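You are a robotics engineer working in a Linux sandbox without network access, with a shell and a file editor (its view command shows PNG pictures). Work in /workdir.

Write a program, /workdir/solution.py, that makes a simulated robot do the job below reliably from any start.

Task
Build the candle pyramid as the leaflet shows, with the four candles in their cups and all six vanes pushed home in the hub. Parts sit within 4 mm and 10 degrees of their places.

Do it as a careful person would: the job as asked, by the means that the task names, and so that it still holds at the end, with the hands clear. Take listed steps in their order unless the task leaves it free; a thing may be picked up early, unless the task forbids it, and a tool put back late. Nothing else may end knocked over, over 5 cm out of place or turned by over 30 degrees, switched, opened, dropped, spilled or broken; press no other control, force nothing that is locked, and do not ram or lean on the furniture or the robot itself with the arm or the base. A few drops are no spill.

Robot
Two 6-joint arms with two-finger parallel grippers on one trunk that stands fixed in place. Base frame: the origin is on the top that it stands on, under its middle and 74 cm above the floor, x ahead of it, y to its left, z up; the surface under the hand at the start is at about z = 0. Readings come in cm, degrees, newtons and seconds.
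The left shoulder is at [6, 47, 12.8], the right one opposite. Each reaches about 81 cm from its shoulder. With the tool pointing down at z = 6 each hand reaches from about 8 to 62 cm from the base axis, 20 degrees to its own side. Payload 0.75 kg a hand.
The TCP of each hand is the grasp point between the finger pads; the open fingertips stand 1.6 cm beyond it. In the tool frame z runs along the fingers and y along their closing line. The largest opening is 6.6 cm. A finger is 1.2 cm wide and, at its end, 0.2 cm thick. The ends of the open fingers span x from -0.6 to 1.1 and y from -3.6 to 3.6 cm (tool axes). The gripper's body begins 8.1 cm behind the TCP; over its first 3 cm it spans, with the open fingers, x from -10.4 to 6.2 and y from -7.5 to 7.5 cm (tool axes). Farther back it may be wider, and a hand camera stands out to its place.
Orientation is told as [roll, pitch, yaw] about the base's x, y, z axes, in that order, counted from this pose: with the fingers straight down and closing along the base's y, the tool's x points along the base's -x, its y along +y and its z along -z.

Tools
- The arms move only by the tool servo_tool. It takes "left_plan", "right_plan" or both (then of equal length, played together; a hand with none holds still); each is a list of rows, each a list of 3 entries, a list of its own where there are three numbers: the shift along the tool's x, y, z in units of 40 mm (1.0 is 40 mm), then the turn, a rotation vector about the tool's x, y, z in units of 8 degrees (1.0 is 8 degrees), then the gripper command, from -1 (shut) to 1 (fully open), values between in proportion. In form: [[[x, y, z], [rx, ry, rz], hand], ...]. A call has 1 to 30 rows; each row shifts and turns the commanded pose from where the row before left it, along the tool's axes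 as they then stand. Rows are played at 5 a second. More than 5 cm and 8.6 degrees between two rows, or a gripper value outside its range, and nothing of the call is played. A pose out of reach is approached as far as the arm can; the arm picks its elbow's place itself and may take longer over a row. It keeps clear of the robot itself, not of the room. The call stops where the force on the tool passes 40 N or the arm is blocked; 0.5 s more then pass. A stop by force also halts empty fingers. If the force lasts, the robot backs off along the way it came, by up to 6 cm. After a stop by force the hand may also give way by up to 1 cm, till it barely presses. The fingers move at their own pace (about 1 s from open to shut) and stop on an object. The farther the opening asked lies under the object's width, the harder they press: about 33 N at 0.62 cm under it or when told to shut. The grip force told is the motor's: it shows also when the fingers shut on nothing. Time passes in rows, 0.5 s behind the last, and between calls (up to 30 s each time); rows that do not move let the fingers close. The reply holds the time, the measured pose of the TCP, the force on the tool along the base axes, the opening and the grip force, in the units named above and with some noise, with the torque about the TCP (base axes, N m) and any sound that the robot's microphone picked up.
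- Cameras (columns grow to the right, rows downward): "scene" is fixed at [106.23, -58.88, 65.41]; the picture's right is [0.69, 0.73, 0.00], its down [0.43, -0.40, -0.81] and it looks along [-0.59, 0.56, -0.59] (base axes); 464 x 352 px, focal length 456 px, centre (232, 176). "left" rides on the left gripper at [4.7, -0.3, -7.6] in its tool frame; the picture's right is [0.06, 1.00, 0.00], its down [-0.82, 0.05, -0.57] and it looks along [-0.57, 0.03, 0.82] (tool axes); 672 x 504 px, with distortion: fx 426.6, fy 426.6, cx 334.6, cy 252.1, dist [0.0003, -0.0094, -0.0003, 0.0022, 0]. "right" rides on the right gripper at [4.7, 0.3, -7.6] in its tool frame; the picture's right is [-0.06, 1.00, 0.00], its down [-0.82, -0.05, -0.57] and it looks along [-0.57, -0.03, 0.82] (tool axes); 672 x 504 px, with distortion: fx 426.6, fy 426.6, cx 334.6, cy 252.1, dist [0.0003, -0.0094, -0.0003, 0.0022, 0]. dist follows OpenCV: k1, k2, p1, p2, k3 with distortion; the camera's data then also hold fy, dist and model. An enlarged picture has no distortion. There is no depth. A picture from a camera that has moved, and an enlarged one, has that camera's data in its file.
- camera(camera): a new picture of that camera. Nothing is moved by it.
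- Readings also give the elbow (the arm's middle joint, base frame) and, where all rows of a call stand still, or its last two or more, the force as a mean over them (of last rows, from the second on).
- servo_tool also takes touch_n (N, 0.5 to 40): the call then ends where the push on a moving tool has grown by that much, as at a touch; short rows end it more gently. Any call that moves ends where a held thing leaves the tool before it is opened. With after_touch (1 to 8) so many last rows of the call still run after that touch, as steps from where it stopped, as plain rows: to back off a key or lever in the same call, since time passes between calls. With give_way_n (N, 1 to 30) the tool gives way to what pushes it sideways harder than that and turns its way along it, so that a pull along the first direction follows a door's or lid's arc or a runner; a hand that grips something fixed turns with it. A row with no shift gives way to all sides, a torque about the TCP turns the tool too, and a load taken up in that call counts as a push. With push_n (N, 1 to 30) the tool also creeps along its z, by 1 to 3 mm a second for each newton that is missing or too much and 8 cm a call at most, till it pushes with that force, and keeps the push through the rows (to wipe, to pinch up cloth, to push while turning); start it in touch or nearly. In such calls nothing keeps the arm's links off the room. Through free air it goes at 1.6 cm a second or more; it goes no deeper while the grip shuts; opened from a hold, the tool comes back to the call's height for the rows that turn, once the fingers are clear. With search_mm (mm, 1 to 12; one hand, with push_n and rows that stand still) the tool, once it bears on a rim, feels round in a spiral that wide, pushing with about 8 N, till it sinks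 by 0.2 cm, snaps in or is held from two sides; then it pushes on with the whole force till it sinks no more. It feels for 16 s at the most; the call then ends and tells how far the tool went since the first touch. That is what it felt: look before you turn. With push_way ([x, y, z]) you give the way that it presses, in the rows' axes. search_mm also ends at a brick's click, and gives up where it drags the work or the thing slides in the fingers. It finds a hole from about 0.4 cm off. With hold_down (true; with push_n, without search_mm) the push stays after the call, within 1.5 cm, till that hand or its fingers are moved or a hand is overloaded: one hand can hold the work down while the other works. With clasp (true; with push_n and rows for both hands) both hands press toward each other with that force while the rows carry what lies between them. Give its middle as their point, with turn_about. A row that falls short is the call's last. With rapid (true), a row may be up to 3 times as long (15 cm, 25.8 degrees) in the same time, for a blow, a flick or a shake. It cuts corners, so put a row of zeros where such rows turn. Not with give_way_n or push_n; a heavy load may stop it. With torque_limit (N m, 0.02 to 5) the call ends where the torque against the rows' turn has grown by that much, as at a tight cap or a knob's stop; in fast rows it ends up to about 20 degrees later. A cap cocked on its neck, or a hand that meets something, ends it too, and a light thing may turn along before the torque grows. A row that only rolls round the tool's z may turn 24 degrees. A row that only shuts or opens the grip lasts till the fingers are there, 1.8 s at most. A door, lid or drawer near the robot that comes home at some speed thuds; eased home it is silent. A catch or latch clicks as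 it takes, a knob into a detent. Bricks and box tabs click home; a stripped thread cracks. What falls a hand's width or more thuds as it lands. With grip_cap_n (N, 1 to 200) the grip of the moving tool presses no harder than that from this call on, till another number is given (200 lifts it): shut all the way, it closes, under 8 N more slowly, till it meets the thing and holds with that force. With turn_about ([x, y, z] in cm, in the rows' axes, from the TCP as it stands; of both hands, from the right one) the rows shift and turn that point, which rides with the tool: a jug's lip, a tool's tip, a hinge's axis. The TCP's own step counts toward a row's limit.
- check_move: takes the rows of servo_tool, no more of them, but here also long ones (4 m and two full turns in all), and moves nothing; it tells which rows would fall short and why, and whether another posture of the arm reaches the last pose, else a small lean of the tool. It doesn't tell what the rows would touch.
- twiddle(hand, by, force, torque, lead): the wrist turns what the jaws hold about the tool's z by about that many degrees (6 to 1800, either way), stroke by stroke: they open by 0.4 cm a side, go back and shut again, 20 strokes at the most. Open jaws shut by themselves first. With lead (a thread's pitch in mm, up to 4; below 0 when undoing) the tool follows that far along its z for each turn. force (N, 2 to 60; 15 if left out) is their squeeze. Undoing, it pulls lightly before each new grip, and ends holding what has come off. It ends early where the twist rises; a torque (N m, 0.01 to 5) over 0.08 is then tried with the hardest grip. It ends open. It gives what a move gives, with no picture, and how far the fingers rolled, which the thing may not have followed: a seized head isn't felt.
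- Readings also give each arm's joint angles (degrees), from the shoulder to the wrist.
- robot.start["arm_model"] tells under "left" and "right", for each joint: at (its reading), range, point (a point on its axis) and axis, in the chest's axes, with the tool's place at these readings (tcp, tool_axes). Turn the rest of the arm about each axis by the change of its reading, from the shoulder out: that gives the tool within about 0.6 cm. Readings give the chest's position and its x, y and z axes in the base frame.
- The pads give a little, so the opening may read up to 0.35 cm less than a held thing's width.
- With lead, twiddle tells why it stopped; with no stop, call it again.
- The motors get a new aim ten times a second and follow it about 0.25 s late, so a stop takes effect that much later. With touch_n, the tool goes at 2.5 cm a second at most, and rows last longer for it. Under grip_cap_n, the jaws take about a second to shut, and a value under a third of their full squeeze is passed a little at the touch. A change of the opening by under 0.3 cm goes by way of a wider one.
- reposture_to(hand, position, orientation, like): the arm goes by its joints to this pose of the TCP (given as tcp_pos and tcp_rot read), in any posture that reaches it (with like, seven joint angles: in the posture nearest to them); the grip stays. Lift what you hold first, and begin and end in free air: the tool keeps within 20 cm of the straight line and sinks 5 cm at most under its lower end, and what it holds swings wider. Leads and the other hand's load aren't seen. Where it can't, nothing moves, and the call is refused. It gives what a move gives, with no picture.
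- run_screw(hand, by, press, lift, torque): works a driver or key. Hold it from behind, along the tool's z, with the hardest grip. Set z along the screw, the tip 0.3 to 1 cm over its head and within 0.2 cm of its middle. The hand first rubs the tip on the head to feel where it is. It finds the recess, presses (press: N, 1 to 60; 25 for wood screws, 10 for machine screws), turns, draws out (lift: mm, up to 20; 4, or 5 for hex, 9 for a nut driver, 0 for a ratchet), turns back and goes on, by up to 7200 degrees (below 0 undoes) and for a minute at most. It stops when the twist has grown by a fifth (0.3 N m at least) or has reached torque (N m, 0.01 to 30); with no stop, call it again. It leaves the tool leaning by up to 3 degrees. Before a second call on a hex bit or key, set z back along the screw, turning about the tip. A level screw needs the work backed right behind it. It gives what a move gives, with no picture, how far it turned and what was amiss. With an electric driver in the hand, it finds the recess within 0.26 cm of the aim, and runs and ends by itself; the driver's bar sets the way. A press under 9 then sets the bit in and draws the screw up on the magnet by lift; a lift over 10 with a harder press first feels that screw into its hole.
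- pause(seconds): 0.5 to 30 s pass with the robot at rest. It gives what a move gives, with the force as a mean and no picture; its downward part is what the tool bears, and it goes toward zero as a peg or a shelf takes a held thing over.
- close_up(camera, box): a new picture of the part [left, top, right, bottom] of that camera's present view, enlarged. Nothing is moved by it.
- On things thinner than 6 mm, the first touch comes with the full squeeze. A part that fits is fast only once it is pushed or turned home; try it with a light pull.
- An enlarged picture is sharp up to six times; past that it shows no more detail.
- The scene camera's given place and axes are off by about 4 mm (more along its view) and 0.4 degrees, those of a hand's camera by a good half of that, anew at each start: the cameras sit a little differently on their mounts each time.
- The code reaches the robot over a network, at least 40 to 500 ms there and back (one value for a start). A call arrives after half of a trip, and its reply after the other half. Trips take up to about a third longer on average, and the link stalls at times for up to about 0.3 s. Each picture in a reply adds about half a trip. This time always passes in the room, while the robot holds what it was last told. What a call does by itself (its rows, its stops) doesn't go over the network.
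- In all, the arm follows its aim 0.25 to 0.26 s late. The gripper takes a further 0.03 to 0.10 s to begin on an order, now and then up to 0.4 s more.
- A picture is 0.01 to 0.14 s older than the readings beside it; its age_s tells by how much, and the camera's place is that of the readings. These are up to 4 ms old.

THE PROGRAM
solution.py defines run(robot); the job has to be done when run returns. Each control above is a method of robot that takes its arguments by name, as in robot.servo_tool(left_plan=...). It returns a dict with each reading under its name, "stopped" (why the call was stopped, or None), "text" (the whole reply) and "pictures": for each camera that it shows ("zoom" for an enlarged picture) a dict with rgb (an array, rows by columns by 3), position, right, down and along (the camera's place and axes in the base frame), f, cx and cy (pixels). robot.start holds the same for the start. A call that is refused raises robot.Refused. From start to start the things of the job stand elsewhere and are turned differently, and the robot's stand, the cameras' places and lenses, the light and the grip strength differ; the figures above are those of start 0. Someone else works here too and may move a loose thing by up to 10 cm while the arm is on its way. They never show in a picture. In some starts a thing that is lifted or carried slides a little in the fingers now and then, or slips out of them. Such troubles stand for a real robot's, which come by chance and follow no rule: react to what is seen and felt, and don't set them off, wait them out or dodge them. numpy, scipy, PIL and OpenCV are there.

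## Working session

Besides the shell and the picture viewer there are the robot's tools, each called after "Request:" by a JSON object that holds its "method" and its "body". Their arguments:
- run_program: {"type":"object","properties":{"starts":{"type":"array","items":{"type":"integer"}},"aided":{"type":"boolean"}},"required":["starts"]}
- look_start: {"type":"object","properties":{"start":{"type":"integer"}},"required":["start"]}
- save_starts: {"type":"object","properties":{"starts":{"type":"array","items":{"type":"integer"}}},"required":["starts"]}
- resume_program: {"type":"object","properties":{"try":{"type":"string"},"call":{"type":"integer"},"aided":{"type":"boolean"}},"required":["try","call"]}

Start 0 reads:
t: 0.0
left_tcp_pos: [34.5, 7.08, 22.74]
left_tcp_rot: [0.8, 0.5, -0.4]
left_contact_force: [0.0, -0.3, 0.2]
left_moment: [0.03, 0.02, -0.03]
left_finger_gap: 6.59
left_finger_force: 0.0
left_joint angles: [54.5, 30.0, 0.0, 46.6, 0.0, 104.3, 54.0]
left_elbow: [17.53, 30.21, 35.74]
right_tcp_pos: [30.3, -18.06, 26.91]
right_tcp_rot: [-0.6, 0.4, 0.2]
right_contact_force: [0.1, 0.2, 0.4]
right_moment: [-0.03, 0.01, -0.02]
right_finger_gap: 6.6
right_finger_force: 0.1
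right_joint angles: [50.0, 4.8, 0.0, 76.3, 0.0, 99.7, 49.7]
right_elbow: [11.34, -40.8, 42.32]
chest position: [-0.01, -0.0, 12.79]
chest axes: [[1.0, -0.0002, 0.0], [0.0002, 1.0, 0.0], [0.0, 0.0, 1.0]]
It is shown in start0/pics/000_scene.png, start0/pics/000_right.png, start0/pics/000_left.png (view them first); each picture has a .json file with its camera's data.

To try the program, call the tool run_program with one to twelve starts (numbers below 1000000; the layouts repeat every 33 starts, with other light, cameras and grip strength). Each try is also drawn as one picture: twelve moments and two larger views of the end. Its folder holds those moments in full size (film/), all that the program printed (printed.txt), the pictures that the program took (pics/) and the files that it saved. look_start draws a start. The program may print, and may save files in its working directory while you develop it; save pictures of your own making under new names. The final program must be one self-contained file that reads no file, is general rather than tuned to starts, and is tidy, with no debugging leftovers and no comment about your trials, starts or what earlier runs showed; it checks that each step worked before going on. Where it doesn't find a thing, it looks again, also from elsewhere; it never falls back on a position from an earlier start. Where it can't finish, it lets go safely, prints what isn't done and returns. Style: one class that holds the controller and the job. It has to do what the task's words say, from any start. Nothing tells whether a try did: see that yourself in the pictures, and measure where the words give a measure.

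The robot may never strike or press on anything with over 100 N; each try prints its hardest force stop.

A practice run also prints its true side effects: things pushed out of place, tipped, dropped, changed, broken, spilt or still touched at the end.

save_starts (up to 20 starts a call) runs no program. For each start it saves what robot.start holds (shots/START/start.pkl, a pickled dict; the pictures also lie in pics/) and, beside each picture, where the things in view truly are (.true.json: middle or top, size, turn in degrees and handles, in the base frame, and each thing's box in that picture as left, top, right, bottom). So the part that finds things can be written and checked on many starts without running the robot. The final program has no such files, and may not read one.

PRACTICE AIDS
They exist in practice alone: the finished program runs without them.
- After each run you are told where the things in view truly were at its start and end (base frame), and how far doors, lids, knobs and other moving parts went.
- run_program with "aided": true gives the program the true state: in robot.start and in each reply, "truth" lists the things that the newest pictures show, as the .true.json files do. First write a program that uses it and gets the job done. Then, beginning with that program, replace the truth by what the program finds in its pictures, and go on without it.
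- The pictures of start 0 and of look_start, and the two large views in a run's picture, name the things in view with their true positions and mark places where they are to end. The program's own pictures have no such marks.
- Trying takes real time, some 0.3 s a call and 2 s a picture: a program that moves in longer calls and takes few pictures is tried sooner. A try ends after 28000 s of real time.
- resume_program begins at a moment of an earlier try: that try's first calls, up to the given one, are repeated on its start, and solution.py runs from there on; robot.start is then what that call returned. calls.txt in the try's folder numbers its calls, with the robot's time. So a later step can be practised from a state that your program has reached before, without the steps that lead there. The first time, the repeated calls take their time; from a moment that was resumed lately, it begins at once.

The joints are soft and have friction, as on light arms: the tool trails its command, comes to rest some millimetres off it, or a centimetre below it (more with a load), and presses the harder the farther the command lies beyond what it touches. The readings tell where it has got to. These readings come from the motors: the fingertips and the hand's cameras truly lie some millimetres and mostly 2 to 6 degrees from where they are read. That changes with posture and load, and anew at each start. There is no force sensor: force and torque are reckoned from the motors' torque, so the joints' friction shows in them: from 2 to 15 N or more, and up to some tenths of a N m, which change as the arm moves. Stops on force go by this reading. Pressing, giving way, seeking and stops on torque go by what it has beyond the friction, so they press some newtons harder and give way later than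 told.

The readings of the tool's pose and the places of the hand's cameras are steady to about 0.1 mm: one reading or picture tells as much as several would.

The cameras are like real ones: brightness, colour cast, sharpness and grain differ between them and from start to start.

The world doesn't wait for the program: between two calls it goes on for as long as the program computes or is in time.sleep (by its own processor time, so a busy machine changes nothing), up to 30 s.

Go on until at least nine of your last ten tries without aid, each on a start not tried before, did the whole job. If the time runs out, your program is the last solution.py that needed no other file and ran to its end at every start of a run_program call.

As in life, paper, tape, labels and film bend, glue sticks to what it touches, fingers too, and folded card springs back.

```bash
cd /workdir; ls -laR . | head -50; nproc; free -g; python3 -c "import cv2, numpy, scipy; print(cv2.__version__, numpy.__version__, scipy.__version__)"; python3 --version; pip list 2>/dev/null
```

```text
.:
total 16
drwxr-xr-x  4 agent agent 4096 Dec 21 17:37 .
drwxr-xr-x 22 root  root  4096 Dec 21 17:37 ..
drwxr-xr-x  2 agent agent 4096 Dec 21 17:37 pics
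drwxr-xr-x  3 agent agent 4096 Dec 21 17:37 start0

./pics:
total 8
drwxr-xr-x 2 agent agent 4096 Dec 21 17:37 .
drwxr-xr-x 4 agent agent 4096 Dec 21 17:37 ..

./start0:
total 12
drwxr-xr-x 3 agent agent 4096 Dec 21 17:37 .
drwxr-xr-x 4 agent agent 4096 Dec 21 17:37 ..
drwxr-xr-x 2 agent agent 4096 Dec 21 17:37 pics

./start0/pics:
total 1124
drwxr-xr-x 2 agent agent   4096 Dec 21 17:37 .
drwxr-xr-x 3 agent agent   4096 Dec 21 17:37 ..
-rw-r--r-- 1 agent agent    273 Jan  1  1970 000_left.json
-rw-r--r-- 1 agent agent 410656 Jan  1  1970 000_left.png
-rw-r--r-- 1 agent agent    275 Jan  1  1970 000_right.json
-rw-r--r-- 1 agent agent 403534 Jan  1  1970 000_right.png
-rw-r--r-- 1 agent agent    196 Jan  1  1970 000_scene.json
-rw-r--r-- 1 agent agent 308420 Jan  1  1970 000_scene.png
2
               total        used        free      shared  buff/cache   available
Mem:               3           0           3           0           0           3
Swap:              0           0           0
4.12.0 2.3.5 1.16.1
Python 3.13.15
```

View /workdir/start0/pics/000_scene.png

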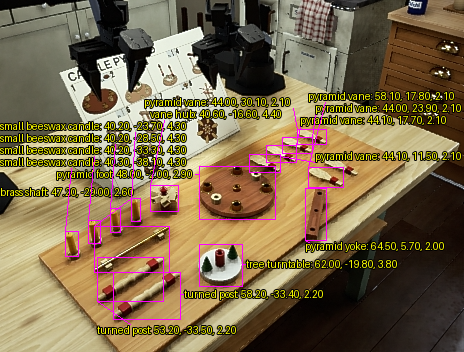

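View /workdir/start0/pics/000_right.png

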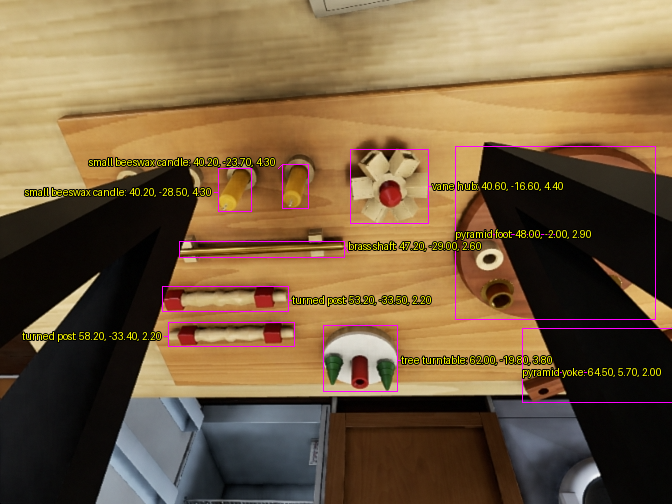

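View /workdir/start0/pics/000_left.png

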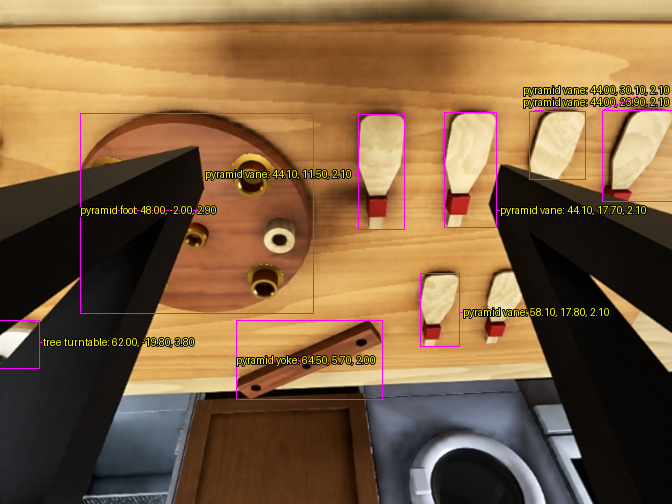

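Request:
{"method": "save_starts", "body": {"starts": [0,1,2,3,4,5,6,7,8,9,10,11,12,13,14,15,16,17,18,19]}}

```text
shots/0: start.pkl, pics/000_scene.true.json, pics/000_right.true.json, pics/000_left.true.json
shots/1: start.pkl, pics/000_scene.true.json, pics/000_right.true.json, pics/000_left.true.json
shots/2: start.pkl, pics/000_scene.true.json, pics/000_right.true.json, pics/000_left.true.json
shots/3: start.pkl, pics/000_scene.true.json, pics/000_right.true.json, pics/000_left.true.json
shots/4: start.pkl, pics/000_scene.true.json, pics/000_right.true.json, pics/000_left.true.json
shots/5: start.pkl, pics/000_scene.true.json, pics/000_right.true.json, pics/000_left.true.json
shots/6: start.pkl, pics/000_scene.true.json, pics/000_right.true.json, pics/000_left.true.json
shots/7: start.pkl, pics/000_scene.true.json, pics/000_right.true.json, pics/000_left.true.json
shots/8: start.pkl, pics/000_scene.true.json, pics/000_right.true.json, pics/000_left.true.json
shots/9: start.pkl, pics/000_scene.true.json, pics/000_right.true.json, pics/000_left.true.json
shots/10: start.pkl, pics/000_scene.true.json, pics/000_right.true.json, pics/000_left.true.json
shots/11: start.pkl, pics/000_scene.true.json, pics/000_right.true.json, pics/000_left.true.json
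shots/12: start.pkl, pics/000_scene.true.json, pics/000_right.true.json, pics/000_left.true.json
shots/13: start.pkl, pics/000_scene.true.json, pics/000_right.true.json, pics/000_left.true.json
shots/14: start.pkl, pics/000_scene.true.json, pics/000_right.true.json, pics/000_left.true.json
shots/15: start.pkl, pics/000_scene.true.json, pics/000_right.true.json, pics/000_left.true.json
shots/16: start.pkl, pics/000_scene.true.json, pics/000_right.true.json, pics/000_left.true.json
shots/17: start.pkl, pics/000_scene.true.json, pics/000_right.true.json, pics/000_left.true.json
shots/18: start.pkl, pics/000_scene.true.json, pics/000_right.true.json, pics/000_left.true.json
shots/19: start.pkl, pics/000_scene.true.json, pics/000_right.true.json, pics/000_left.true.json
```

```bash
cd /workdir; cat start0/pics/*.json; ls -R shots | head -30
```

```text
{"position": [29.88, 6.68, 30.37], "right": [-0.0527, 0.9985, 0.0141], "down": [0.8225, 0.0354, 0.5678], "along": [0.5664, 0.0415, -0.8231], "f": 426.6, "cx": 334.6, "cy": 252.1, "fy": 426.6, "dist": [0.0003, -0.0094, -0.0003, 0.0022, 0], "model": "radial", "age_s": 0.034}{"position": [25.69, -17.71, 34.41], "right": [0.0555, 0.9984, -0.0102], "down": [0.8214, -0.0399, 0.5691], "along": [0.5677, -0.04, -0.8223], "f": 426.6, "cx": 334.6, "cy": 252.1, "fy": 426.6, "dist": [0.0003, -0.0094, -0.0003, 0.0022, 0], "model": "radial", "age_s": 0.031}{"position": [106.23, -58.88, 65.41], "right": [0.6873, 0.7264, 0.0], "down": [0.4258, -0.4028, -0.8102], "along": [-0.5885, 0.5568, -0.5862], "f": 456.4, "cx": 232.0, "cy": 176.0, "age_s": 0.098}shots:
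0
1
10
11
12
13
14
15
16
17
18
19
2
3
4
5
6
7
8
9

shots/0:
pics
start.pkl

shots/0/pics:
000_left.json
000_left.png
000_left.true.json
```

```bash
cd /workdir; cat shots/0/pics/000_scene.true.json; echo; python3 -c "
import pickle
d=pickle.load(open('shots/0/start.pkl','rb'))
for k,v in d.items():
    if k=='pictures':
        for c,p in v.items(): print(c,{a:(b.shape if a=='rgb' else b) for a,b in p.items()})
    else: print(k,v)
"
```

```text
{"time_s": 0.0, "things": [{"name": "pyramid foot", "centre": [48.0, -2.0, 2.9], "size": [17.3, 17.3, 3.0], "yaw": 90.0, "tilt": 0, "foot_top_z": [1.4, 4.4], "box": [199, 166, 275, 219]}, {"name": "tree turntable", "centre": [62.0, -19.8, 3.8], "size": [8.0, 8.0, 4.8], "yaw": 80.0, "tilt": 0, "foot_top_z": [1.4, 6.2], "box": [199, 244, 242, 286]}, {"name": "turned post", "centre": [53.2, -33.5, 2.2], "size": [1.6, 1.6, 13.7], "yaw": 29.0, "tilt": 90, "foot_top_z": [1.4, 3.0], "box": [97, 257, 163, 301]}, {"name": "turned post", "centre": [58.2, -33.4, 2.2], "size": [1.6, 1.6, 13.7], "yaw": 29.0, "tilt": 90, "foot_top_z": [1.4, 3.0], "box": [113, 272, 180, 319]}, {"name": "pyramid yoke", "centre": [64.5, 5.7, 2.0], "size": [15.6, 2.4, 1.2], "yaw": 121.0, "tilt": 0, "foot_top_z": [1.4, 2.6], "box": [305, 188, 326, 240]}, {"name": "brass shaft", "centre": [47.2, -29.0, 2.6], "size": [0.8, 0.8, 17.0], "yaw": -180.0, "tilt": 90, "foot_top_z": [2.1, 3.1], "box": [94, 226, 169, 272]}, {"name": "small beeswax candle", "centre": [40.3, -38.1, 4.3], "size": [1.4, 1.4, 5.8], "yaw": 90.0, "tilt": 0, "foot_top_z": [1.4, 7.2], "box": [65, 231, 78, 256]}, {"name": "small beeswax candle", "centre": [40.2, -33.3, 4.3], "size": [1.4, 1.4, 5.8], "yaw": 90.0, "tilt": 0, "foot_top_z": [1.4, 7.2], "box": [88, 220, 100, 243]}, {"name": "small beeswax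 candle", "centre": [40.2, -28.5, 4.3], "size": [1.4, 1.4, 5.8], "yaw": 90.0, "tilt": 0, "foot_top_z": [1.4, 7.2], "box": [110, 208, 120, 232]}, {"name": "small beeswax candle", "centre": [40.2, -23.7, 4.3], "size": [1.4, 1.4, 5.8], "yaw": 90.0, "tilt": 0, "foot_top_z": [1.4, 7.2], "box": [131, 198, 140, 221]}, {"name": "vane hub", "centre": [40.6, -16.6, 4.4], "size": [5.9, 5.9, 6.0], "yaw": 90.0, "tilt": 0, "foot_top_z": [1.4, 7.4], "box": [150, 185, 178, 211]}, {"name": "pyramid vane", "centre": [44.1, 11.5, 2.1], "size": [3.0, 1.4, 9.0], "yaw": 90.0, "tilt": 90, "foot_top_z": [1.4, 2.8], "box": [249, 154, 280, 172]}, {"name": "pyramid vane", "centre": [44.1, 17.7, 2.1], "size": [3.0, 1.4, 9.0], "yaw": 90.0, "tilt": 90, "foot_top_z": [1.4, 2.8], "box": [266, 145, 296, 162]}, {"name": "pyramid vane", "centre": [44.0, 23.9, 2.1], "size": [3.0, 1.4, 9.0], "yaw": 90.0, "tilt": 90, "foot_top_z": [1.4, 2.8], "box": [282, 137, 312, 153]}, {"name": "pyramid vane", "centre": [44.0, 30.1, 2.1], "size": [3.0, 1.4, 9.0], "yaw": 90.0, "tilt": 90, "foot_top_z": [1.4, 2.8], "box": [297, 129, 326, 144]}, {"name": "pyramid vane", "centre": [58.1, 17.8, 2.1], "size": [3.0, 1.4, 9.0], "yaw": 90.0, "tilt": 90, "foot_top_z": [1.4, 2.8], "box": [308, 167, 343, 187]}]}
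stopped None
text t: 0.0
left_tcp_pos: [34.5, 7.08, 22.74]
left_tcp_rot: [0.8, 0.5, -0.4]
left_contact_force: [0.0, -0.3, 0.2]
left_moment: [0.03, 0.02, -0.03]
left_finger_gap: 6.59
left_finger_force: 0.0
left_joint angles: [54.5, 30.0, 0.0, 46.6, 0.0, 104.3, 54.0]
left_elbow: [17.53, 30.21, 35.74]
right_tcp_pos: [30.3, -18.06, 26.91]
right_tcp_rot: [-0.6, 0.4, 0.2]
right_contact_force: [0.1, 0.2, 0.4]
right_moment: [-0.03, 0.01, -0.02]
right_finger_gap: 6.6
right_finger_force: 0.1
right_joint angles: [50.0, 4.8, 0.0, 76.3, 0.0, 99.7, 49.7]
right_elbow: [11.34, -40.8, 42.32]
chest position: [-0.01, -0.0, 12.79]
chest axes: [[1.0, -0.0002, 0.0], [0.0002, 1.0, 0.0], [0.0, 0.0, 1.0]]
t 0.0
left_tcp_pos [34.5, 7.08, 22.74]
left_tcp_rot [0.8, 0.5, -0.4]
left_contact_force [0.0, -0.3, 0.2]
left_moment [0.03, 0.02, -0.03]
left_finger_gap 6.59
left_finger_force 0.0
left_joint angles [54.5, 30.0, 0.0, 46.6, 0.0, 104.3, 54.0]
left_elbow [17.53, 30.21, 35.74]
right_tcp_pos [30.3, -18.06, 26.91]
right_tcp_rot [-0.6, 0.4, 0.2]
right_contact_force [0.1, 0.2, 0.4]
right_moment [-0.03, 0.01, -0.02]
right_finger_gap 6.6
right_finger_force 0.1
right_joint angles [50.0, 4.8, 0.0, 76.3, 0.0, 99.7, 49.7]
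right_elbow [11.34, -40.8, 42.32]
chest position [-0.01, -0.0, 12.79]
chest axes [[1.0, -0.0002, 0.0], [0.0002, 1.0, 0.0], [0.0, 0.0, 1.0]]
scene {'position': array([106.23, -58.88,  65.41]), 'right': array([0.6873, 0.7264, 0.    ]), 'down': array([ 0.4258, -0.4028, -0.8102]), 'along': array([-0.5885,  0.5568, -0.5862]), 'f': 456.4, 'cx': 232.0, 'cy': 176.0, 'age_s': 0.098, 'rgb': (352, 464, 3)}
right {'position': array([ 25.69, -17.71,  34.41]), 'right': array([ 0.0555,  0.9984, -0.0102]), 'down': array([ 0.8214, -0.0399,  0.5691]), 'along': array([ 0.5677, -0.04  , -0.8223]), 'f': 426.6, 'cx': 334.6, 'cy': 252.1, 'fy': 426.6, 'dist': array([ 0.0003, -0.0094, -0.0003,  0.0022,  0.    ]), 'model': 'radial', 'age_s': 0.031, 'rgb': (504, 672, 3)}
left {'position': array([29.88,  6.68, 30.37]), 'right': array([-0.0527,  0.9985,  0.0141]), 'down': array([0.8225, 0.0354, 0.5678]), 'along': array([ 0.5664,  0.0415, -0.8231]), 'f': 426.6, 'cx': 334.6, 'cy': 252.1, 'fy': 426.6, 'dist': array([ 0.0003, -0.0094, -0.0003,  0.0022,  0.    ]), 'model': 'radial', 'age_s': 0.034, 'rgb': (504, 672, 3)}
arm_model {'left': {'at': [54.46, 30.05, 0.0, 46.6, 0.02, 104.31, 54.04], 'range': [[-175.0, 175.0], [-104.0, 70.0], [0.0, 0.0], [2.0, 178.0], [-175.0, 175.0], [-105.0, 126.0], [-175.0, 175.0]], 'point': [[6.0, 47.0, -4.8], [6.0, 47.0, 0.0], [6.0, 47.0, 0.0], [17.73, 30.58, 22.99], [29.04, 14.75, 27.61], [34.69, 6.83, 29.91], [34.59, 6.97, 19.44]], 'axis': [[0.0, 0.0, -1.0], [0.8137, 0.5812, 0.0], [0.0, 0.0, 0.0], [0.8137, 0.5812, 0.0], [-0.5655, 0.7918, -0.2308], [0.8138, 0.5812, -0.0003], [0.01, -0.0135, 0.9999]], 'slides': [False, False, False, False, False, False, False], 'tcp': [34.5, 7.1, 9.94], 'tool_axes': [[-0.9999, 0.0065, 0.0093], [0.0066, 0.9999, 0.0135], [-0.0092, 0.0135, -0.9999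]]}, 'right': {'at': [49.99, 4.76, 0.0, 76.3, 0.0, 99.7, 49.69], 'range': [[-175.0, 175.0], [-104.0, 70.0], [0.0, 0.0], [2.0, 178.0], [-175.0, 175.0], [-105.0, 126.0], [-175.0, 175.0]], 'point': [[6.0, -47.0, -4.8], [6.0, -47.0, 0.0], [6.0, -47.0, 0.0], [11.41, -40.55, 29.41], [24.12, -25.42, 32.52], [30.47, -17.85, 34.07], [30.38, -17.95, 23.6]], 'axis': [[0.0, 0.0, 1.0], [-0.766, 0.6429, 0.0], [0.0, 0.0, 0.0], [-0.766, 0.6429, 0.0], [0.635, 0.7567, 0.1555], [-0.766, 0.6429, -0.0001], [-0.0084, -0.0101, -0.9999]], 'slides': [False, False, False, False, False, False, False], 'tcp': [30.3, -18.05, 14.1], 'tool_axes': [[-1.0, -0.0045, 0.0077], [-0.0046, 0.9999, -0.0101], [-0.0076, -0.0101, -0.9999]]}}
```

```bash
cd /workdir; python3 -c "
from PIL import Image
W=Image.new('RGB',(464*4,352*3))
for i in range(12):
    W.paste(Image.open(f'shots/{i}/pics/000_scene.png'),((i%4)*464,(i//4)*352))
W.save('m_scene.png')
"
```

```text
(no output)
```

View /workdir/m_scene.png

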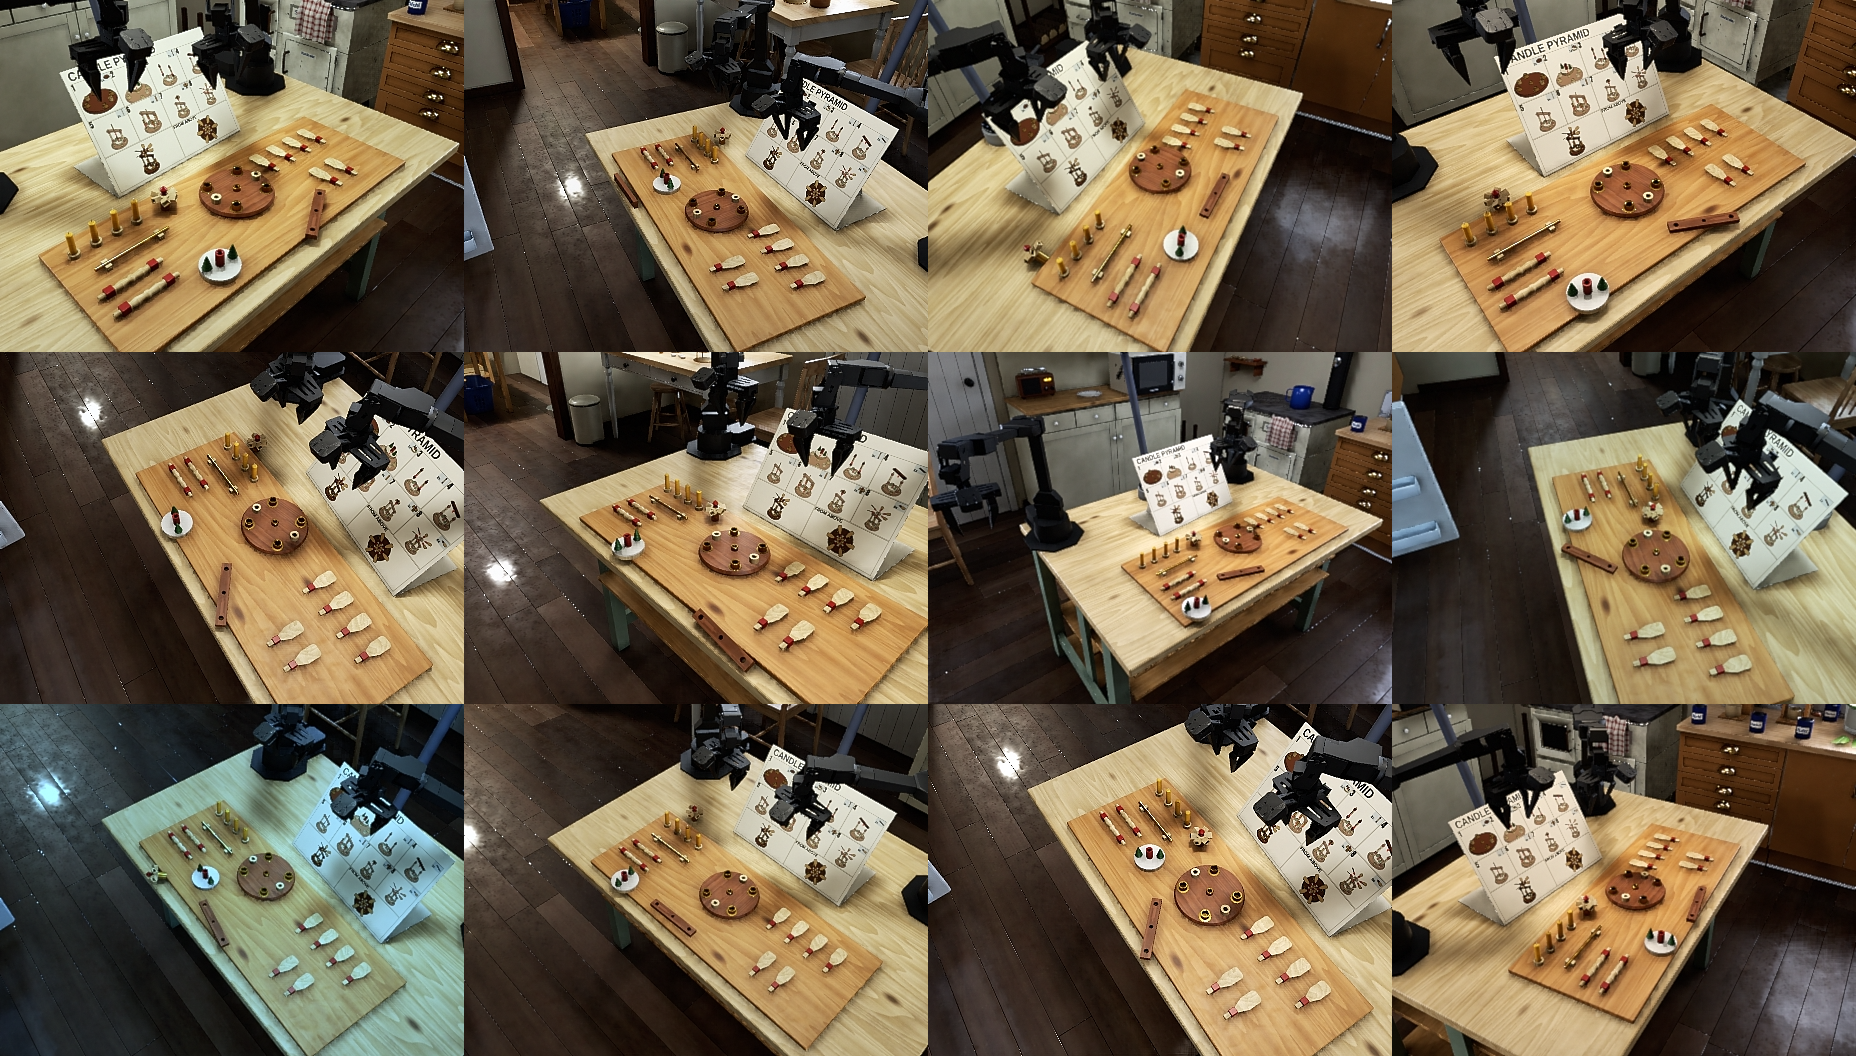

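Request:
{"method": "save_starts", "body": {"starts": [20,21,22,23,24,25,26,27,28,29,30,31,32,33,34,35,36,37,38,39]}}

```text
shots/20: start.pkl, pics/000_scene.true.json, pics/000_right.true.json, pics/000_left.true.json
shots/21: start.pkl, pics/000_scene.true.json, pics/000_right.true.json, pics/000_left.true.json
shots/22: start.pkl, pics/000_scene.true.json, pics/000_right.true.json, pics/000_left.true.json
shots/23: start.pkl, pics/000_scene.true.json, pics/000_right.true.json, pics/000_left.true.json
shots/24: start.pkl, pics/000_scene.true.json, pics/000_right.true.json, pics/000_left.true.json
shots/25: start.pkl, pics/000_scene.true.json, pics/000_right.true.json, pics/000_left.true.json
shots/26: start.pkl, pics/000_scene.true.json, pics/000_right.true.json, pics/000_left.true.json
shots/27: start.pkl, pics/000_scene.true.json, pics/000_right.true.json, pics/000_left.true.json
shots/28: start.pkl, pics/000_scene.true.json, pics/000_right.true.json, pics/000_left.true.json
shots/29: start.pkl, pics/000_scene.true.json, pics/000_right.true.json, pics/000_left.true.json
shots/30: start.pkl, pics/000_scene.true.json, pics/000_right.true.json, pics/000_left.true.json
shots/31: start.pkl, pics/000_scene.true.json, pics/000_right.true.json, pics/000_left.true.json
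shots/32: start.pkl, pics/000_scene.true.json, pics/000_right.true.json, pics/000_left.true.json
shots/33: start.pkl, pics/000_scene.true.json, pics/000_right.true.json, pics/000_left.true.json
shots/34: start.pkl, pics/000_scene.true.json, pics/000_right.true.json, pics/000_left.true.json
shots/35: start.pkl, pics/000_scene.true.json, pics/000_right.true.json, pics/000_left.true.json
shots/36: start.pkl, pics/000_scene.true.json, pics/000_right.true.json, pics/000_left.true.json
shots/37: start.pkl, pics/000_scene.true.json, pics/000_right.true.json, pics/000_left.true.json
shots/38: start.pkl, pics/000_scene.true.json, pics/000_right.true.json, pics/000_left.true.json
shots/39: start.pkl, pics/000_scene.true.json, pics/000_right.true.json, pics/000_left.true.json
```

```bash
cd /workdir; cat > tr.py <<'E'
import json,pickle,sys
def truth(i):
    out=[]
    for c in ('scene','left','right'):
        for t in json.load(open(f'shots/{i}/pics/000_{c}.true.json'))['things']:
            if not any(o['name']==t['name'] and o['centre']==t['centre'] for o in out): out.append(t)
    return out
if __name__=='__main__':
  for i in range(40):
    T=truth(i); d=pickle.load(open(f'shots/{i}/start.pkl','rb'))
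    s=f'{i:2d} '
    for n in ('pyramid foot','vane hub','tree turntable','pyramid yoke','brass shaft'):
        for t in T:
            if t['name']==n: s+=f"{n.split()[-1][:4]} {t['centre']} y{t['yaw']:.0f} t{t['tilt']} | "
    print(s)
  for i in range(40):
    T=truth(i); d=pickle.load(open(f'shots/{i}/start.pkl','rb'))
    s=f'{i:2d} '
    for n in ('turned post','small beeswax candle','pyramid vane'):
        s+=n.split()[-1]+' '
        for t in T:
            if t['name']==n: s+=f"{t['centre'][0]},{t['centre'][1]}/{t['yaw']:.0f} "
    print(s, set(t['name'] for t in T)-{'pyramid foot','vane hub','tree turntable','pyramid yoke','brass shaft','turned post','small beeswax candle','pyramid vane'})
  for i in range(40):
    d=pickle.load(open(f'shots/{i}/start.pkl','rb'))
    print(i,d['left_tcp_pos'],d['right_tcp_pos'],d['chest position'],d['arm_model']['left']['point'][1],d['scene']['position'],d['scene']['f'],d['left']['f'],d['left']['dist'],d['left']['rgb'].shape)
E
python3 tr.py
```

```text
 0 foot [48.0, -2.0, 2.9] y90 t0 | hub [40.6, -16.6, 4.4] y90 t0 | turn [62.0, -19.8, 3.8] y80 t0 | yoke [64.5, 5.7, 2.0] y121 t0 | shaf [47.2, -29.0, 2.6] y-180 t90 | 
 1 foot [51.7, 5.3, 2.9] y6 t0 | hub [31.7, -28.3, 3.0] y-61 t0 | turn [59.1, -11.5, 3.8] y90 t0 | yoke [70.5, -15.4, 1.2] y-88 t90 | shaf [47.6, -22.5, 2.6] y180 t90 | 
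 2 foot [50.5, 7.4, 2.9] y175 t0 | hub [37.5, -29.3, 2.4] y-81 t60 | turn [66.0, -12.1, 3.8] y108 t0 | yoke [67.3, 6.1, 2.0] y90 t0 | shaf [53.0, -21.0, 2.6] y-180 t90 | 
 3 foot [48.1, -6.3, 2.9] y10 t0 | hub [33.0, -31.6, 3.0] y94 t0 | turn [64.9, -29.3, 3.8] y-116 t0 | yoke [66.1, 0.4, 2.0] y-118 t0 | shaf [46.6, -32.2, 2.6] y179 t90 | 
 4 foot [45.0, -0.4, 2.9] y106 t0 | hub [33.3, -27.1, 3.0] y14 t0 | turn [66.3, -13.5, 3.8] y73 t0 | yoke [65.7, 9.4, 2.0] y-126 t0 | shaf [48.0, -22.0, 2.6] y180 t90 | 
 5 foot [49.0, 5.0, 2.9] y90 t0 | hub [41.5, -9.5, 4.4] y90 t0 | turn [66.9, -13.7, 3.8] y-178 t0 | yoke [69.6, 21.7, 1.5] y85 t29 | shaf [48.0, -22.0, 2.6] y180 t90 | 
 6 foot [49.5, 4.5, 2.9] y91 t0 | hub [42.3, -10.1, 4.4] y91 t0 | turn [67.2, -30.2, 3.8] y79 t0 | yoke [63.4, -8.4, 2.0] y-109 t0 | shaf [49.0, -22.5, 2.6] y-179 t90 | 
 7 foot [47.7, 1.7, 2.9] y90 t0 | hub [43.8, -11.5, 4.4] y86 t0 | turn [63.9, -16.7, 3.8] y-167 t0 | yoke [64.2, -2.7, 2.0] y133 t0 | shaf [46.7, -25.3, 2.6] y180 t90 | 
 8 foot [44.1, -7.7, 2.9] y90 t0 | hub [70.1, -27.1, 2.9] y98 t81 | turn [58.8, -17.7, 3.8] y89 t0 | yoke [65.8, -3.9, 2.0] y79 t0 | shaf [47.1, -28.5, 2.6] y179 t90 | 
 9 foot [48.4, 3.4, 2.9] y3 t0 | hub [31.6, -28.0, 3.0] y-111 t0 | turn [66.4, -21.4, 3.8] y9 t0 | yoke [65.3, -2.1, 2.0] y92 t0 | shaf [48.0, -22.0, 2.6] y180 t90 | 
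10 foot [49.2, 5.9, 2.9] y89 t0 | hub [41.4, -8.5, 4.4] y89 t0 | turn [55.4, -11.5, 3.8] y141 t0 | yoke [65.9, 5.7, 2.0] y47 t0 | shaf [47.7, -21.1, 2.6] y179 t90 | 
11 foot [49.7, 3.0, 2.9] y92 t0 | hub [42.7, -11.8, 4.4] y92 t0 | turn [65.5, -13.8, 3.8] y4 t0 | yoke [67.3, 6.0, 2.0] y100 t0 | shaf [49.6, -24.1, 2.6] y-178 t90 | 
12 foot [53.6, 4.4, 2.9] y88 t0 | hub [37.5, -21.2, 3.0] y10 t0 | turn [71.9, -13.4, 3.8] y63 t0 | yoke [71.7, 6.5, 2.0] y-79 t0 | shaf [52.0, -22.6, 2.6] y178 t90 | 
13 foot [49.0, -0.3, 2.9] y92 t0 | hub [36.6, -31.0, 4.4] y-172 t0 | turn [67.4, -22.3, 3.8] y-108 t0 | yoke [61.0, 6.5, 2.0] y-85 t0 | shaf [48.9, -27.3, 2.6] y-178 t90 | 
14 foot [49.6, 4.4, 2.9] y91 t0 | hub [33.5, -23.6, 2.4] y-84 t60 | turn [67.5, -22.2, 3.8] y-178 t0 | yoke [65.0, -11.3, 2.0] y-27 t0 | shaf [48.9, -22.6, 2.6] y-179 t90 | 
15 foot [46.1, -3.1, 2.9] y-3 t0 | hub [63.8, 1.1, 4.4] y-147 t0 | turn [63.6, -12.5, 3.8] y-80 t0 | yoke [63.8, 10.2, 2.0] y-6 t0 | shaf [48.0, -30.2, 2.6] y-180 t90 | 
16 foot [46.7, 6.9, 2.9] y-10 t0 | hub [41.3, -7.8, 4.4] y89 t0 | turn [64.9, -8.8, 3.8] y103 t0 | yoke [60.6, 15.0, 2.0] y-81 t0 | shaf [47.6, -20.4, 2.6] y179 t90 | 
17 foot [48.5, 4.0, 2.9] y88 t0 | hub [34.8, -22.5, 4.4] y-179 t0 | turn [67.1, -13.1, 3.8] y65 t0 | yoke [64.8, 1.1, 2.0] y-59 t0 | shaf [46.8, -23.0, 2.6] y178 t90 | 
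18 foot [47.9, -5.6, 2.9] y89 t0 | hub [29.7, -36.2, 3.0] y-66 t0 | turn [65.8, -28.7, 3.8] y-93 t0 | yoke [64.7, -0.1, 2.0] y96 t0 | shaf [46.5, -32.6, 2.6] y179 t90 | 
19 foot [53.7, -7.6, 2.9] y148 t0 | hub [32.1, -31.5, 3.0] y20 t0 | turn [67.3, -33.7, 3.8] y53 t0 | yoke [68.4, -4.7, 2.0] y91 t0 | shaf [48.0, -32.0, 2.6] y180 t90 | 
20 foot [49.2, -8.4, 2.9] y76 t0 | hub [38.3, -32.8, 3.0] y-106 t0 | turn [66.6, -20.7, 3.8] y108 t0 | yoke [67.2, -2.8, 2.0] y89 t0 | shaf [52.1, -29.4, 2.6] y179 t90 | 
21 foot [48.3, 4.4, 2.9] y90 t0 | hub [41.0, -10.2, 4.4] y90 t0 | turn [64.0, -5.2, 3.8] y17 t0 | yoke [62.6, 11.5, 2.0] y65 t0 | shaf [47.6, -22.6, 2.6] y-180 t90 | 
22 foot [44.1, 7.1, 2.9] y7 t0 | hub [44.7, -38.2, 3.0] y-153 t0 | turn [59.4, -8.9, 3.8] y91 t0 | yoke [63.6, 4.2, 2.0] y80 t0 | shaf [48.1, -20.1, 2.6] y-179 t90 | 
23 foot [48.4, -10.5, 2.9] y-2 t0 | hub [40.9, -48.5, 3.0] y112 t0 | turn [67.5, -36.0, 3.8] y98 t0 | yoke [62.3, -3.9, 2.0] y92 t0 | shaf [48.6, -31.3, 2.6] y-178 t90 | 
24 foot [57.2, 4.1, 2.9] y-3 t0 | hub [66.1, -22.0, 4.4] y-115 t0 | turn [59.1, -11.9, 3.8] y89 t0 | yoke [70.8, 12.8, 0.6] y89 t0 | shaf [47.5, -22.8, 2.6] y179 t90 | 
25 foot [48.4, 4.8, 2.9] y92 t0 | hub [41.3, -9.9, 4.4] y92 t0 | turn [58.1, -10.8, 3.8] y-134 t0 | yoke [65.1, 12.8, 2.0] y-63 t0 | shaf [48.2, -22.2, 2.6] y-178 t90 | 
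26 foot [42.8, 6.0, 2.9] y-2 t0 | hub [61.0, -8.1, 4.4] y-111 t0 | turn [34.8, -31.4, 3.5] y-177 t18 | yoke [62.3, 6.5, 2.0] y91 t0 | shaf [48.4, -20.8, 2.6] y-179 t90 | 
27 foot [48.7, -4.9, 2.9] y-171 t0 | hub [39.3, -31.3, 3.0] y-5 t0 | turn [71.3, -28.7, 3.8] y94 t0 | yoke [62.5, -21.3, 2.0] y-5 t0 | shaf [52.9, -28.1, 2.6] y-179 t90 | 
28 foot [52.6, -6.4, 2.9] y-110 t0 | hub [38.1, -39.6, 3.0] y88 t0 | turn [72.7, -21.7, 3.8] y168 t0 | yoke [67.2, 12.2, 2.0] y177 t0 | shaf [52.7, -27.7, 2.6] y-179 t90 | 
29 foot [48.1, 5.9, 2.9] y89 t0 | hub [46.6, -38.3, 3.0] y-120 t0 | turn [61.7, -12.8, 3.8] y-7 t0 | yoke [61.6, 5.8, 2.0] y89 t0 | shaf [46.9, -21.1, 2.6] y179 t90 | 
30 foot [48.4, 5.1, 2.9] y90 t0 | hub [31.8, -30.4, 3.0] y-101 t0 | turn [62.4, -10.8, 3.8] y-164 t0 | yoke [69.1, 7.6, 1.5] y95 t29 | shaf [47.4, -21.9, 2.6] y180 t90 | 
31 foot [47.7, 3.1, 2.9] y91 t0 | hub [37.4, -41.2, 3.0] y-134 t0 | turn [60.2, -12.3, 3.8] y32 t0 | yoke [61.2, 3.2, 2.0] y91 t0 | shaf [47.1, -23.9, 2.6] y-179 t90 | 
32 foot [49.3, 3.8, 2.9] y91 t0 | hub [41.9, -10.7, 4.4] y91 t0 | turn [68.2, -13.1, 3.8] y79 t0 | yoke [66.3, 4.9, 2.0] y87 t0 | shaf [48.6, -23.2, 2.6] y-179 t90 | 
33 foot [48.0, -2.0, 2.9] y90 t0 | hub [40.6, -16.6, 4.4] y90 t0 | turn [62.0, -19.8, 3.8] y80 t0 | yoke [64.5, 5.7, 2.0] y121 t0 | shaf [47.2, -29.0, 2.6] y-180 t90 | 
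34 foot [51.7, 5.3, 2.9] y6 t0 | hub [31.7, -28.3, 3.0] y-61 t0 | turn [59.1, -11.5, 3.8] y90 t0 | yoke [70.5, -15.4, 1.2] y-88 t90 | shaf [47.6, -22.5, 2.6] y180 t90 | 
35 foot [50.5, 7.4, 2.9] y175 t0 | hub [37.5, -29.3, 2.4] y-81 t60 | turn [66.0, -12.1, 3.8] y108 t0 | yoke [67.3, 6.1, 2.0] y90 t0 | shaf [53.0, -21.0, 2.6] y-180 t90 | 
36 foot [48.1, -6.3, 2.9] y10 t0 | hub [33.0, -31.6, 3.0] y94 t0 | turn [64.9, -29.3, 3.8] y-116 t0 | yoke [66.1, 0.4, 2.0] y-118 t0 | shaf [46.6, -32.2, 2.6] y179 t90 | 
37 foot [45.0, -0.4, 2.9] y106 t0 | hub [33.3, -27.1, 3.0] y14 t0 | turn [66.3, -13.5, 3.8] y73 t0 | yoke [65.7, 9.4, 2.0] y-126 t0 | shaf [48.0, -22.0, 2.6] y180 t90 | 
38 foot [49.0, 5.0, 2.9] y90 t0 | hub [41.5, -9.5, 4.4] y90 t0 | turn [66.9, -13.7, 3.8] y-178 t0 | yoke [69.6, 21.7, 1.5] y85 t29 | shaf [48.0, -22.0, 2.6] y180 t90 | 
39 foot [49.5, 4.5, 2.9] y91 t0 | hub [42.3, -10.1, 4.4] y91 t0 | turn [67.2, -30.2, 3.8] y79 t0 | yoke [63.4, -8.5, 2.0] y-109 t0 | shaf [49.0, -22.5, 2.6] y-179 t90 | 
 0 post 53.2,-33.5/29 58.2,-33.4/29 candle 40.3,-38.1/90 40.2,-33.3/90 40.2,-28.5/90 40.2,-23.7/90 vane 44.1,11.5/90 44.1,17.7/90 44.0,23.9/90 44.0,30.1/90 58.1,17.8/90  set()
 1 post 53.6,-27.0/78 58.6,-27.0/78 candle 40.6,-31.4/90 40.6,-26.6/90 40.6,-21.8/90 40.6,-17.0/90 vane 45.0,18.1/90 45.0,24.3/90 45.0,30.5/90 45.0,36.7/90 59.0,24.2/90  set()
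 2 post 59.0,-25.5/16 64.0,-25.4/16 candle 46.0,-30.0/90 46.0,-25.2/90 46.0,-20.4/90 45.9,-15.6/90 vane 50.0,19.5/90 50.0,25.7/90 49.9,31.9/90 49.9,38.1/90 64.0,25.8/90  set()
 3 post 52.5,-36.8/75 57.5,-36.9/75 candle 39.4,-41.2/89 39.5,-36.4/89 39.6,-31.6/89 39.6,-26.8/89 vane 44.3,8.3/89 44.4,14.5/89 44.4,20.7/89 44.5,26.9/89 58.4,14.3/89  set()
 4 post 54.0,-26.5/28 59.0,-26.5/28 candle 41.0,-31.0/90 41.0,-26.2/90 41.0,-21.4/90 41.0,-16.6/90 vane 45.2,18.5/90 45.2,24.7/90 45.2,30.9/90 45.2,37.1/90 59.2,24.7/90  set()
 5 post 54.0,-26.5/31 59.0,-26.5/31 candle 41.0,-31.0/90 41.0,-26.2/90 41.0,-21.4/90 41.0,-16.6/90 vane 45.2,18.5/90 45.2,24.7/90 45.2,30.9/90 45.2,37.1/90 59.2,24.7/90  set()
 6 post 55.0,-26.9/40 60.0,-26.8/40 candle 42.1,-31.6/91 42.0,-26.8/91 42.0,-22.0/91 41.9,-17.2/91 vane 45.5,18.0/91 45.4,24.2/91 45.3,30.4/91 45.2,36.6/91 59.4,24.4/91  set()
 7 post 52.6,-29.9/40 57.6,-29.9/40 candle 39.6,-34.3/90 39.6,-29.5/90 39.6,-24.7/90 39.7,-19.9/90 vane 44.0,15.2/90 44.0,21.4/90 44.0,27.6/90 44.0,33.8/90 58.0,21.3/90  set()
 8 post 53.0,-33.1/24 58.0,-33.2/24 candle 39.9,-37.4/89 40.0,-32.6/89 40.1,-27.8/89 40.2,-23.0/89 vane 45.1,12.0/89 45.2,18.2/89 45.3,24.4/89 45.4,30.6/89 59.2,18.0/89  set()
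 9 post 54.0,-26.5/58 59.0,-26.5/58 candle 41.0,-31.0/90 41.0,-26.2/90 41.0,-21.4/90 41.0,-16.6/90 vane 45.2,18.5/90 45.2,24.7/90 45.2,30.9/90 45.2,37.1/90 59.2,24.7/90  set()
10 post 53.6,-25.7/22 58.6,-25.8/22 candle 40.5,-30.0/89 40.6,-25.2/89 40.7,-20.4/89 40.7,-15.6/89 vane 45.6,19.5/89 45.7,25.7/89 45.8,31.9/89 46.0,38.1/89 59.7,25.4/89  set()
11 post 55.6,-28.4/33 60.6,-28.2/33 candle 42.8,-33.3/92 42.6,-28.5/92 42.5,-23.7/92 42.4,-18.9/92 vane 45.5,16.3/92 45.4,22.5/92 45.2,28.7/92 45.0,34.9/92 59.4,22.9/92  set()
12 post 57.8,-27.2/73 62.8,-27.4/73 candle 44.7,-31.4/88 44.8,-26.6/88 44.9,-21.8/88 45.1,-17.0/88 vane 50.2,18.0/88 50.4,24.2/88 50.6,30.4/88 50.7,36.6/88 64.4,23.8/88  set()
13 post 55.0,-31.7/31 60.0,-31.5/31 candle 42.2,-36.6/92 42.0,-31.8/92 41.9,-27.0/92 41.7,-22.2/92 vane 44.8,13.0/92 44.6,19.2/92 44.4,25.4/92 44.2,31.6/92 58.6,19.7/92  set()
14 post 54.9,-27.1/62 59.9,-27.0/62 candle 42.0,-31.7/91 41.9,-26.9/91 41.9,-22.1/91 41.8,-17.3/91 vane 45.7,17.9/91 45.6,24.1/91 45.6,30.3/91 45.5,36.5/91 59.6,24.2/91  set()
15 post 54.0,-34.7/37 59.0,-34.7/37 candle 41.0,-39.2/90 41.0,-34.4/90 41.0,-29.6/90 41.0,-24.8/90 vane 45.1,10.3/90 45.1,16.5/90 45.1,22.7/90 45.1,28.9/90 59.1,16.5/90  set()
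16 post 53.5,-25.0/17 58.5,-25.1/17 candle 40.4,-29.3/89 40.5,-24.5/89 40.6,-19.7/89 40.6,-14.9/89 vane 45.4,20.2/89 45.5,26.4/89 45.6,32.6/89 45.7,38.7/89 59.5,26.1/89  set()
17 post 52.7,-27.7/30 57.7,-27.8/30 candle 39.5,-31.8/88 39.7,-27.0/88 39.8,-22.2/88 39.9,-17.4/88 vane 45.1,17.6/88 45.2,23.8/88 45.4,29.9/88 45.6,36.1/88 59.2,23.4/88  set()
18 post 52.4,-37.2/69 57.4,-37.3/69 candle 39.3,-41.5/89 39.4,-36.7/89 39.5,-31.9/89 39.6,-27.1/89 vane 44.3,7.9/89 44.4,14.1/89 44.5,20.3/89 44.6,26.5/89 58.4,13.9/89  set()
19 post 54.0,-36.5/151 59.0,-36.5/151 candle 41.0,-41.0/90 41.0,-36.2/90 41.0,-31.4/90 41.0,-26.6/90 vane 45.2,8.5/90 45.2,14.7/90 45.2,20.9/90 45.2,27.1/90 59.2,14.7/90  set()
20 post 57.9,-34.1/22 62.9,-34.2/22 candle 44.8,-38.3/89 44.9,-33.5/89 45.1,-28.7/89 45.2,-23.9/89 vane 50.3,11.1/89 50.4,17.3/89 50.6,23.5/89 50.7,29.7/89 64.4,17.0/89  set()
21 post 53.6,-27.1/27 58.6,-27.0/27 candle 40.6,-31.7/90 40.6,-26.9/90 40.5,-22.1/90 40.5,-17.3/90 vane 44.4,17.9/90 44.4,24.1/90 44.3,30.3/90 44.3,36.5/90 58.4,24.2/90  set()
22 post 54.1,-24.5/14 59.1,-24.4/14 candle 41.2,-29.2/91 41.1,-24.4/91 41.1,-19.6/91 41.0,-14.8/91 vane 44.8,20.4/91 44.7,26.6/91 44.6,32.8/91 44.6,39.0/91 58.7,26.8/91  set()
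23 post 54.7,-35.7/64 59.7,-35.5/64 candle 41.8,-40.5/92 41.7,-35.7/92 41.5,-30.9/92 41.4,-26.1/92 vane 44.6,9.1/92 44.4,15.3/92 44.3,21.5/92 44.1,27.7/92 58.4,15.7/92  set()
24 post 53.4,-27.4/162 58.4,-27.4/162 candle 40.3,-31.7/89 40.4,-26.9/89 40.4,-22.1/89 40.5,-17.3/89 vane 45.2,17.8/89 45.2,24.0/89 45.3,30.2/89 45.4,36.4/89 59.2,23.8/89  set()
25 post 54.3,-26.5/25 59.3,-26.4/25 candle 41.4,-31.4/92 41.3,-26.6/92 41.1,-21.8/92 41.0,-17.0/92 vane 44.2,18.2/92 44.0,24.4/92 43.8,30.6/92 43.6,36.8/92 58.0,24.8/92  set()
26 post 54.4,-25.1/16 59.4,-25.1/16 candle 41.5,-29.9/91 41.4,-25.1/91 41.4,-20.3/91 41.3,-15.5/91 vane 44.8,19.7/91 44.7,25.9/91 44.6,32.1/91 44.4,38.3/91 58.7,26.1/91  set()
27 post 59.0,-32.4/26 64.0,-32.3/26 candle 46.1,-37.2/91 46.0,-32.4/91 45.9,-27.6/91 45.8,-22.8/91 vane 49.2,12.4/91 49.1,18.6/91 48.9,24.8/91 48.8,31.0/91 63.1,18.9/91  set()
28 post 58.7,-32.1/57 63.7,-32.1/57 candle 45.8,-36.7/91 45.7,-31.9/91 45.7,-27.1/91 45.6,-22.3/91 vane 49.5,12.8/91 49.4,19.0/91 49.3,25.2/91 49.3,31.4/91 63.4,19.1/91  set()
29 post 52.8,-25.6/43 57.8,-25.7/43 candle 39.8,-30.0/89 39.8,-25.2/89 39.9,-20.4/89 39.9,-15.6/89 vane 44.5,19.5/89 44.5,25.7/89 44.6,31.9/89 44.7,38.1/89 58.5,25.5/89  set()
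30 post 53.3,-26.4/39 58.3,-26.4/39 candle 40.3,-30.9/90 40.3,-26.1/90 40.3,-21.3/90 40.3,-16.5/90 vane 44.7,18.6/90 44.7,24.8/90 44.7,31.0/90 44.8,37.2/90 58.7,24.8/90  set()
31 post 53.1,-28.4/39 58.1,-28.3/39 candle 40.2,-33.0/91 40.1,-28.2/91 40.1,-23.4/91 40.0,-18.6/91 vane 43.8,16.5/91 43.7,22.7/91 43.6,28.9/91 43.6,35.1/91 57.7,22.9/91  set()
32 post 54.6,-27.6/37 59.6,-27.6/37 candle 41.6,-32.2/91 41.6,-27.4/91 41.5,-22.6/91 41.5,-17.8/91 vane 45.3,17.3/91 45.3,23.5/91 45.2,29.7/91 45.2,35.9/91 59.3,23.6/91  set()
33 post 53.2,-33.5/29 58.2,-33.4/29 candle 40.3,-38.1/90 40.2,-33.3/90 40.2,-28.5/90 40.2,-23.7/90 vane 44.1,11.5/90 44.1,17.7/90 44.0,23.9/90 44.0,30.1/90 58.1,17.8/90  set()
34 post 53.6,-27.0/78 58.6,-27.0/78 candle 40.6,-31.4/90 40.6,-26.6/90 40.6,-21.8/90 40.6,-17.0/90 vane 45.0,18.1/90 45.0,24.3/90 45.0,30.5/90 45.0,36.7/90 59.0,24.2/90  set()
35 post 59.0,-25.5/16 64.0,-25.4/16 candle 46.0,-30.0/90 46.0,-25.2/90 46.0,-20.4/90 45.9,-15.6/90 vane 50.0,19.5/90 50.0,25.7/90 49.9,31.9/90 49.9,38.1/90 64.0,25.8/90  set()
36 post 52.5,-36.8/75 57.5,-36.9/75 candle 39.4,-41.2/89 39.5,-36.4/89 39.6,-31.6/89 39.6,-26.8/89 vane 44.3,8.3/89 44.4,14.5/89 44.4,20.7/89 44.5,26.9/89 58.4,14.3/89  set()
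37 post 54.0,-26.5/28 59.0,-26.5/28 candle 41.0,-31.0/90 41.0,-26.2/90 41.0,-21.4/90 41.0,-16.6/90 vane 45.2,18.5/90 45.2,24.7/90 45.2,30.9/90 45.2,37.1/90 59.2,24.7/90  set()
38 post 54.0,-26.5/31 59.0,-26.5/31 candle 41.0,-31.0/90 41.0,-26.2/90 41.0,-21.4/90 41.0,-16.6/90 vane 45.2,18.5/90 45.2,24.7/90 45.2,30.9/90 45.2,37.1/90 59.2,24.7/90  set()
39 post 55.0,-26.9/40 60.0,-26.8/40 candle 42.1,-31.6/91 42.0,-26.8/91 41.9,-22.0/91 41.9,-17.2/91 vane 45.5,17.9/91 45.4,24.1/91 45.3,30.3/91 45.2,36.5/91 59.4,24.4/91  set()Traceback (most recent call last):
  File "/workdir/tr.py", line 26, in <module>
    print(i,d['left_tcp_pos'],d['right_tcp_pos'],d['chest position'],d['arm_model']['left']['point'][1],d['scene']['position'],d['scene']['f'],d['left']['f'],d['left']['dist'],d['left']['rgb'].shape)
                                                                                                        ~^^^^^^^^^
KeyError: 'scene'
```

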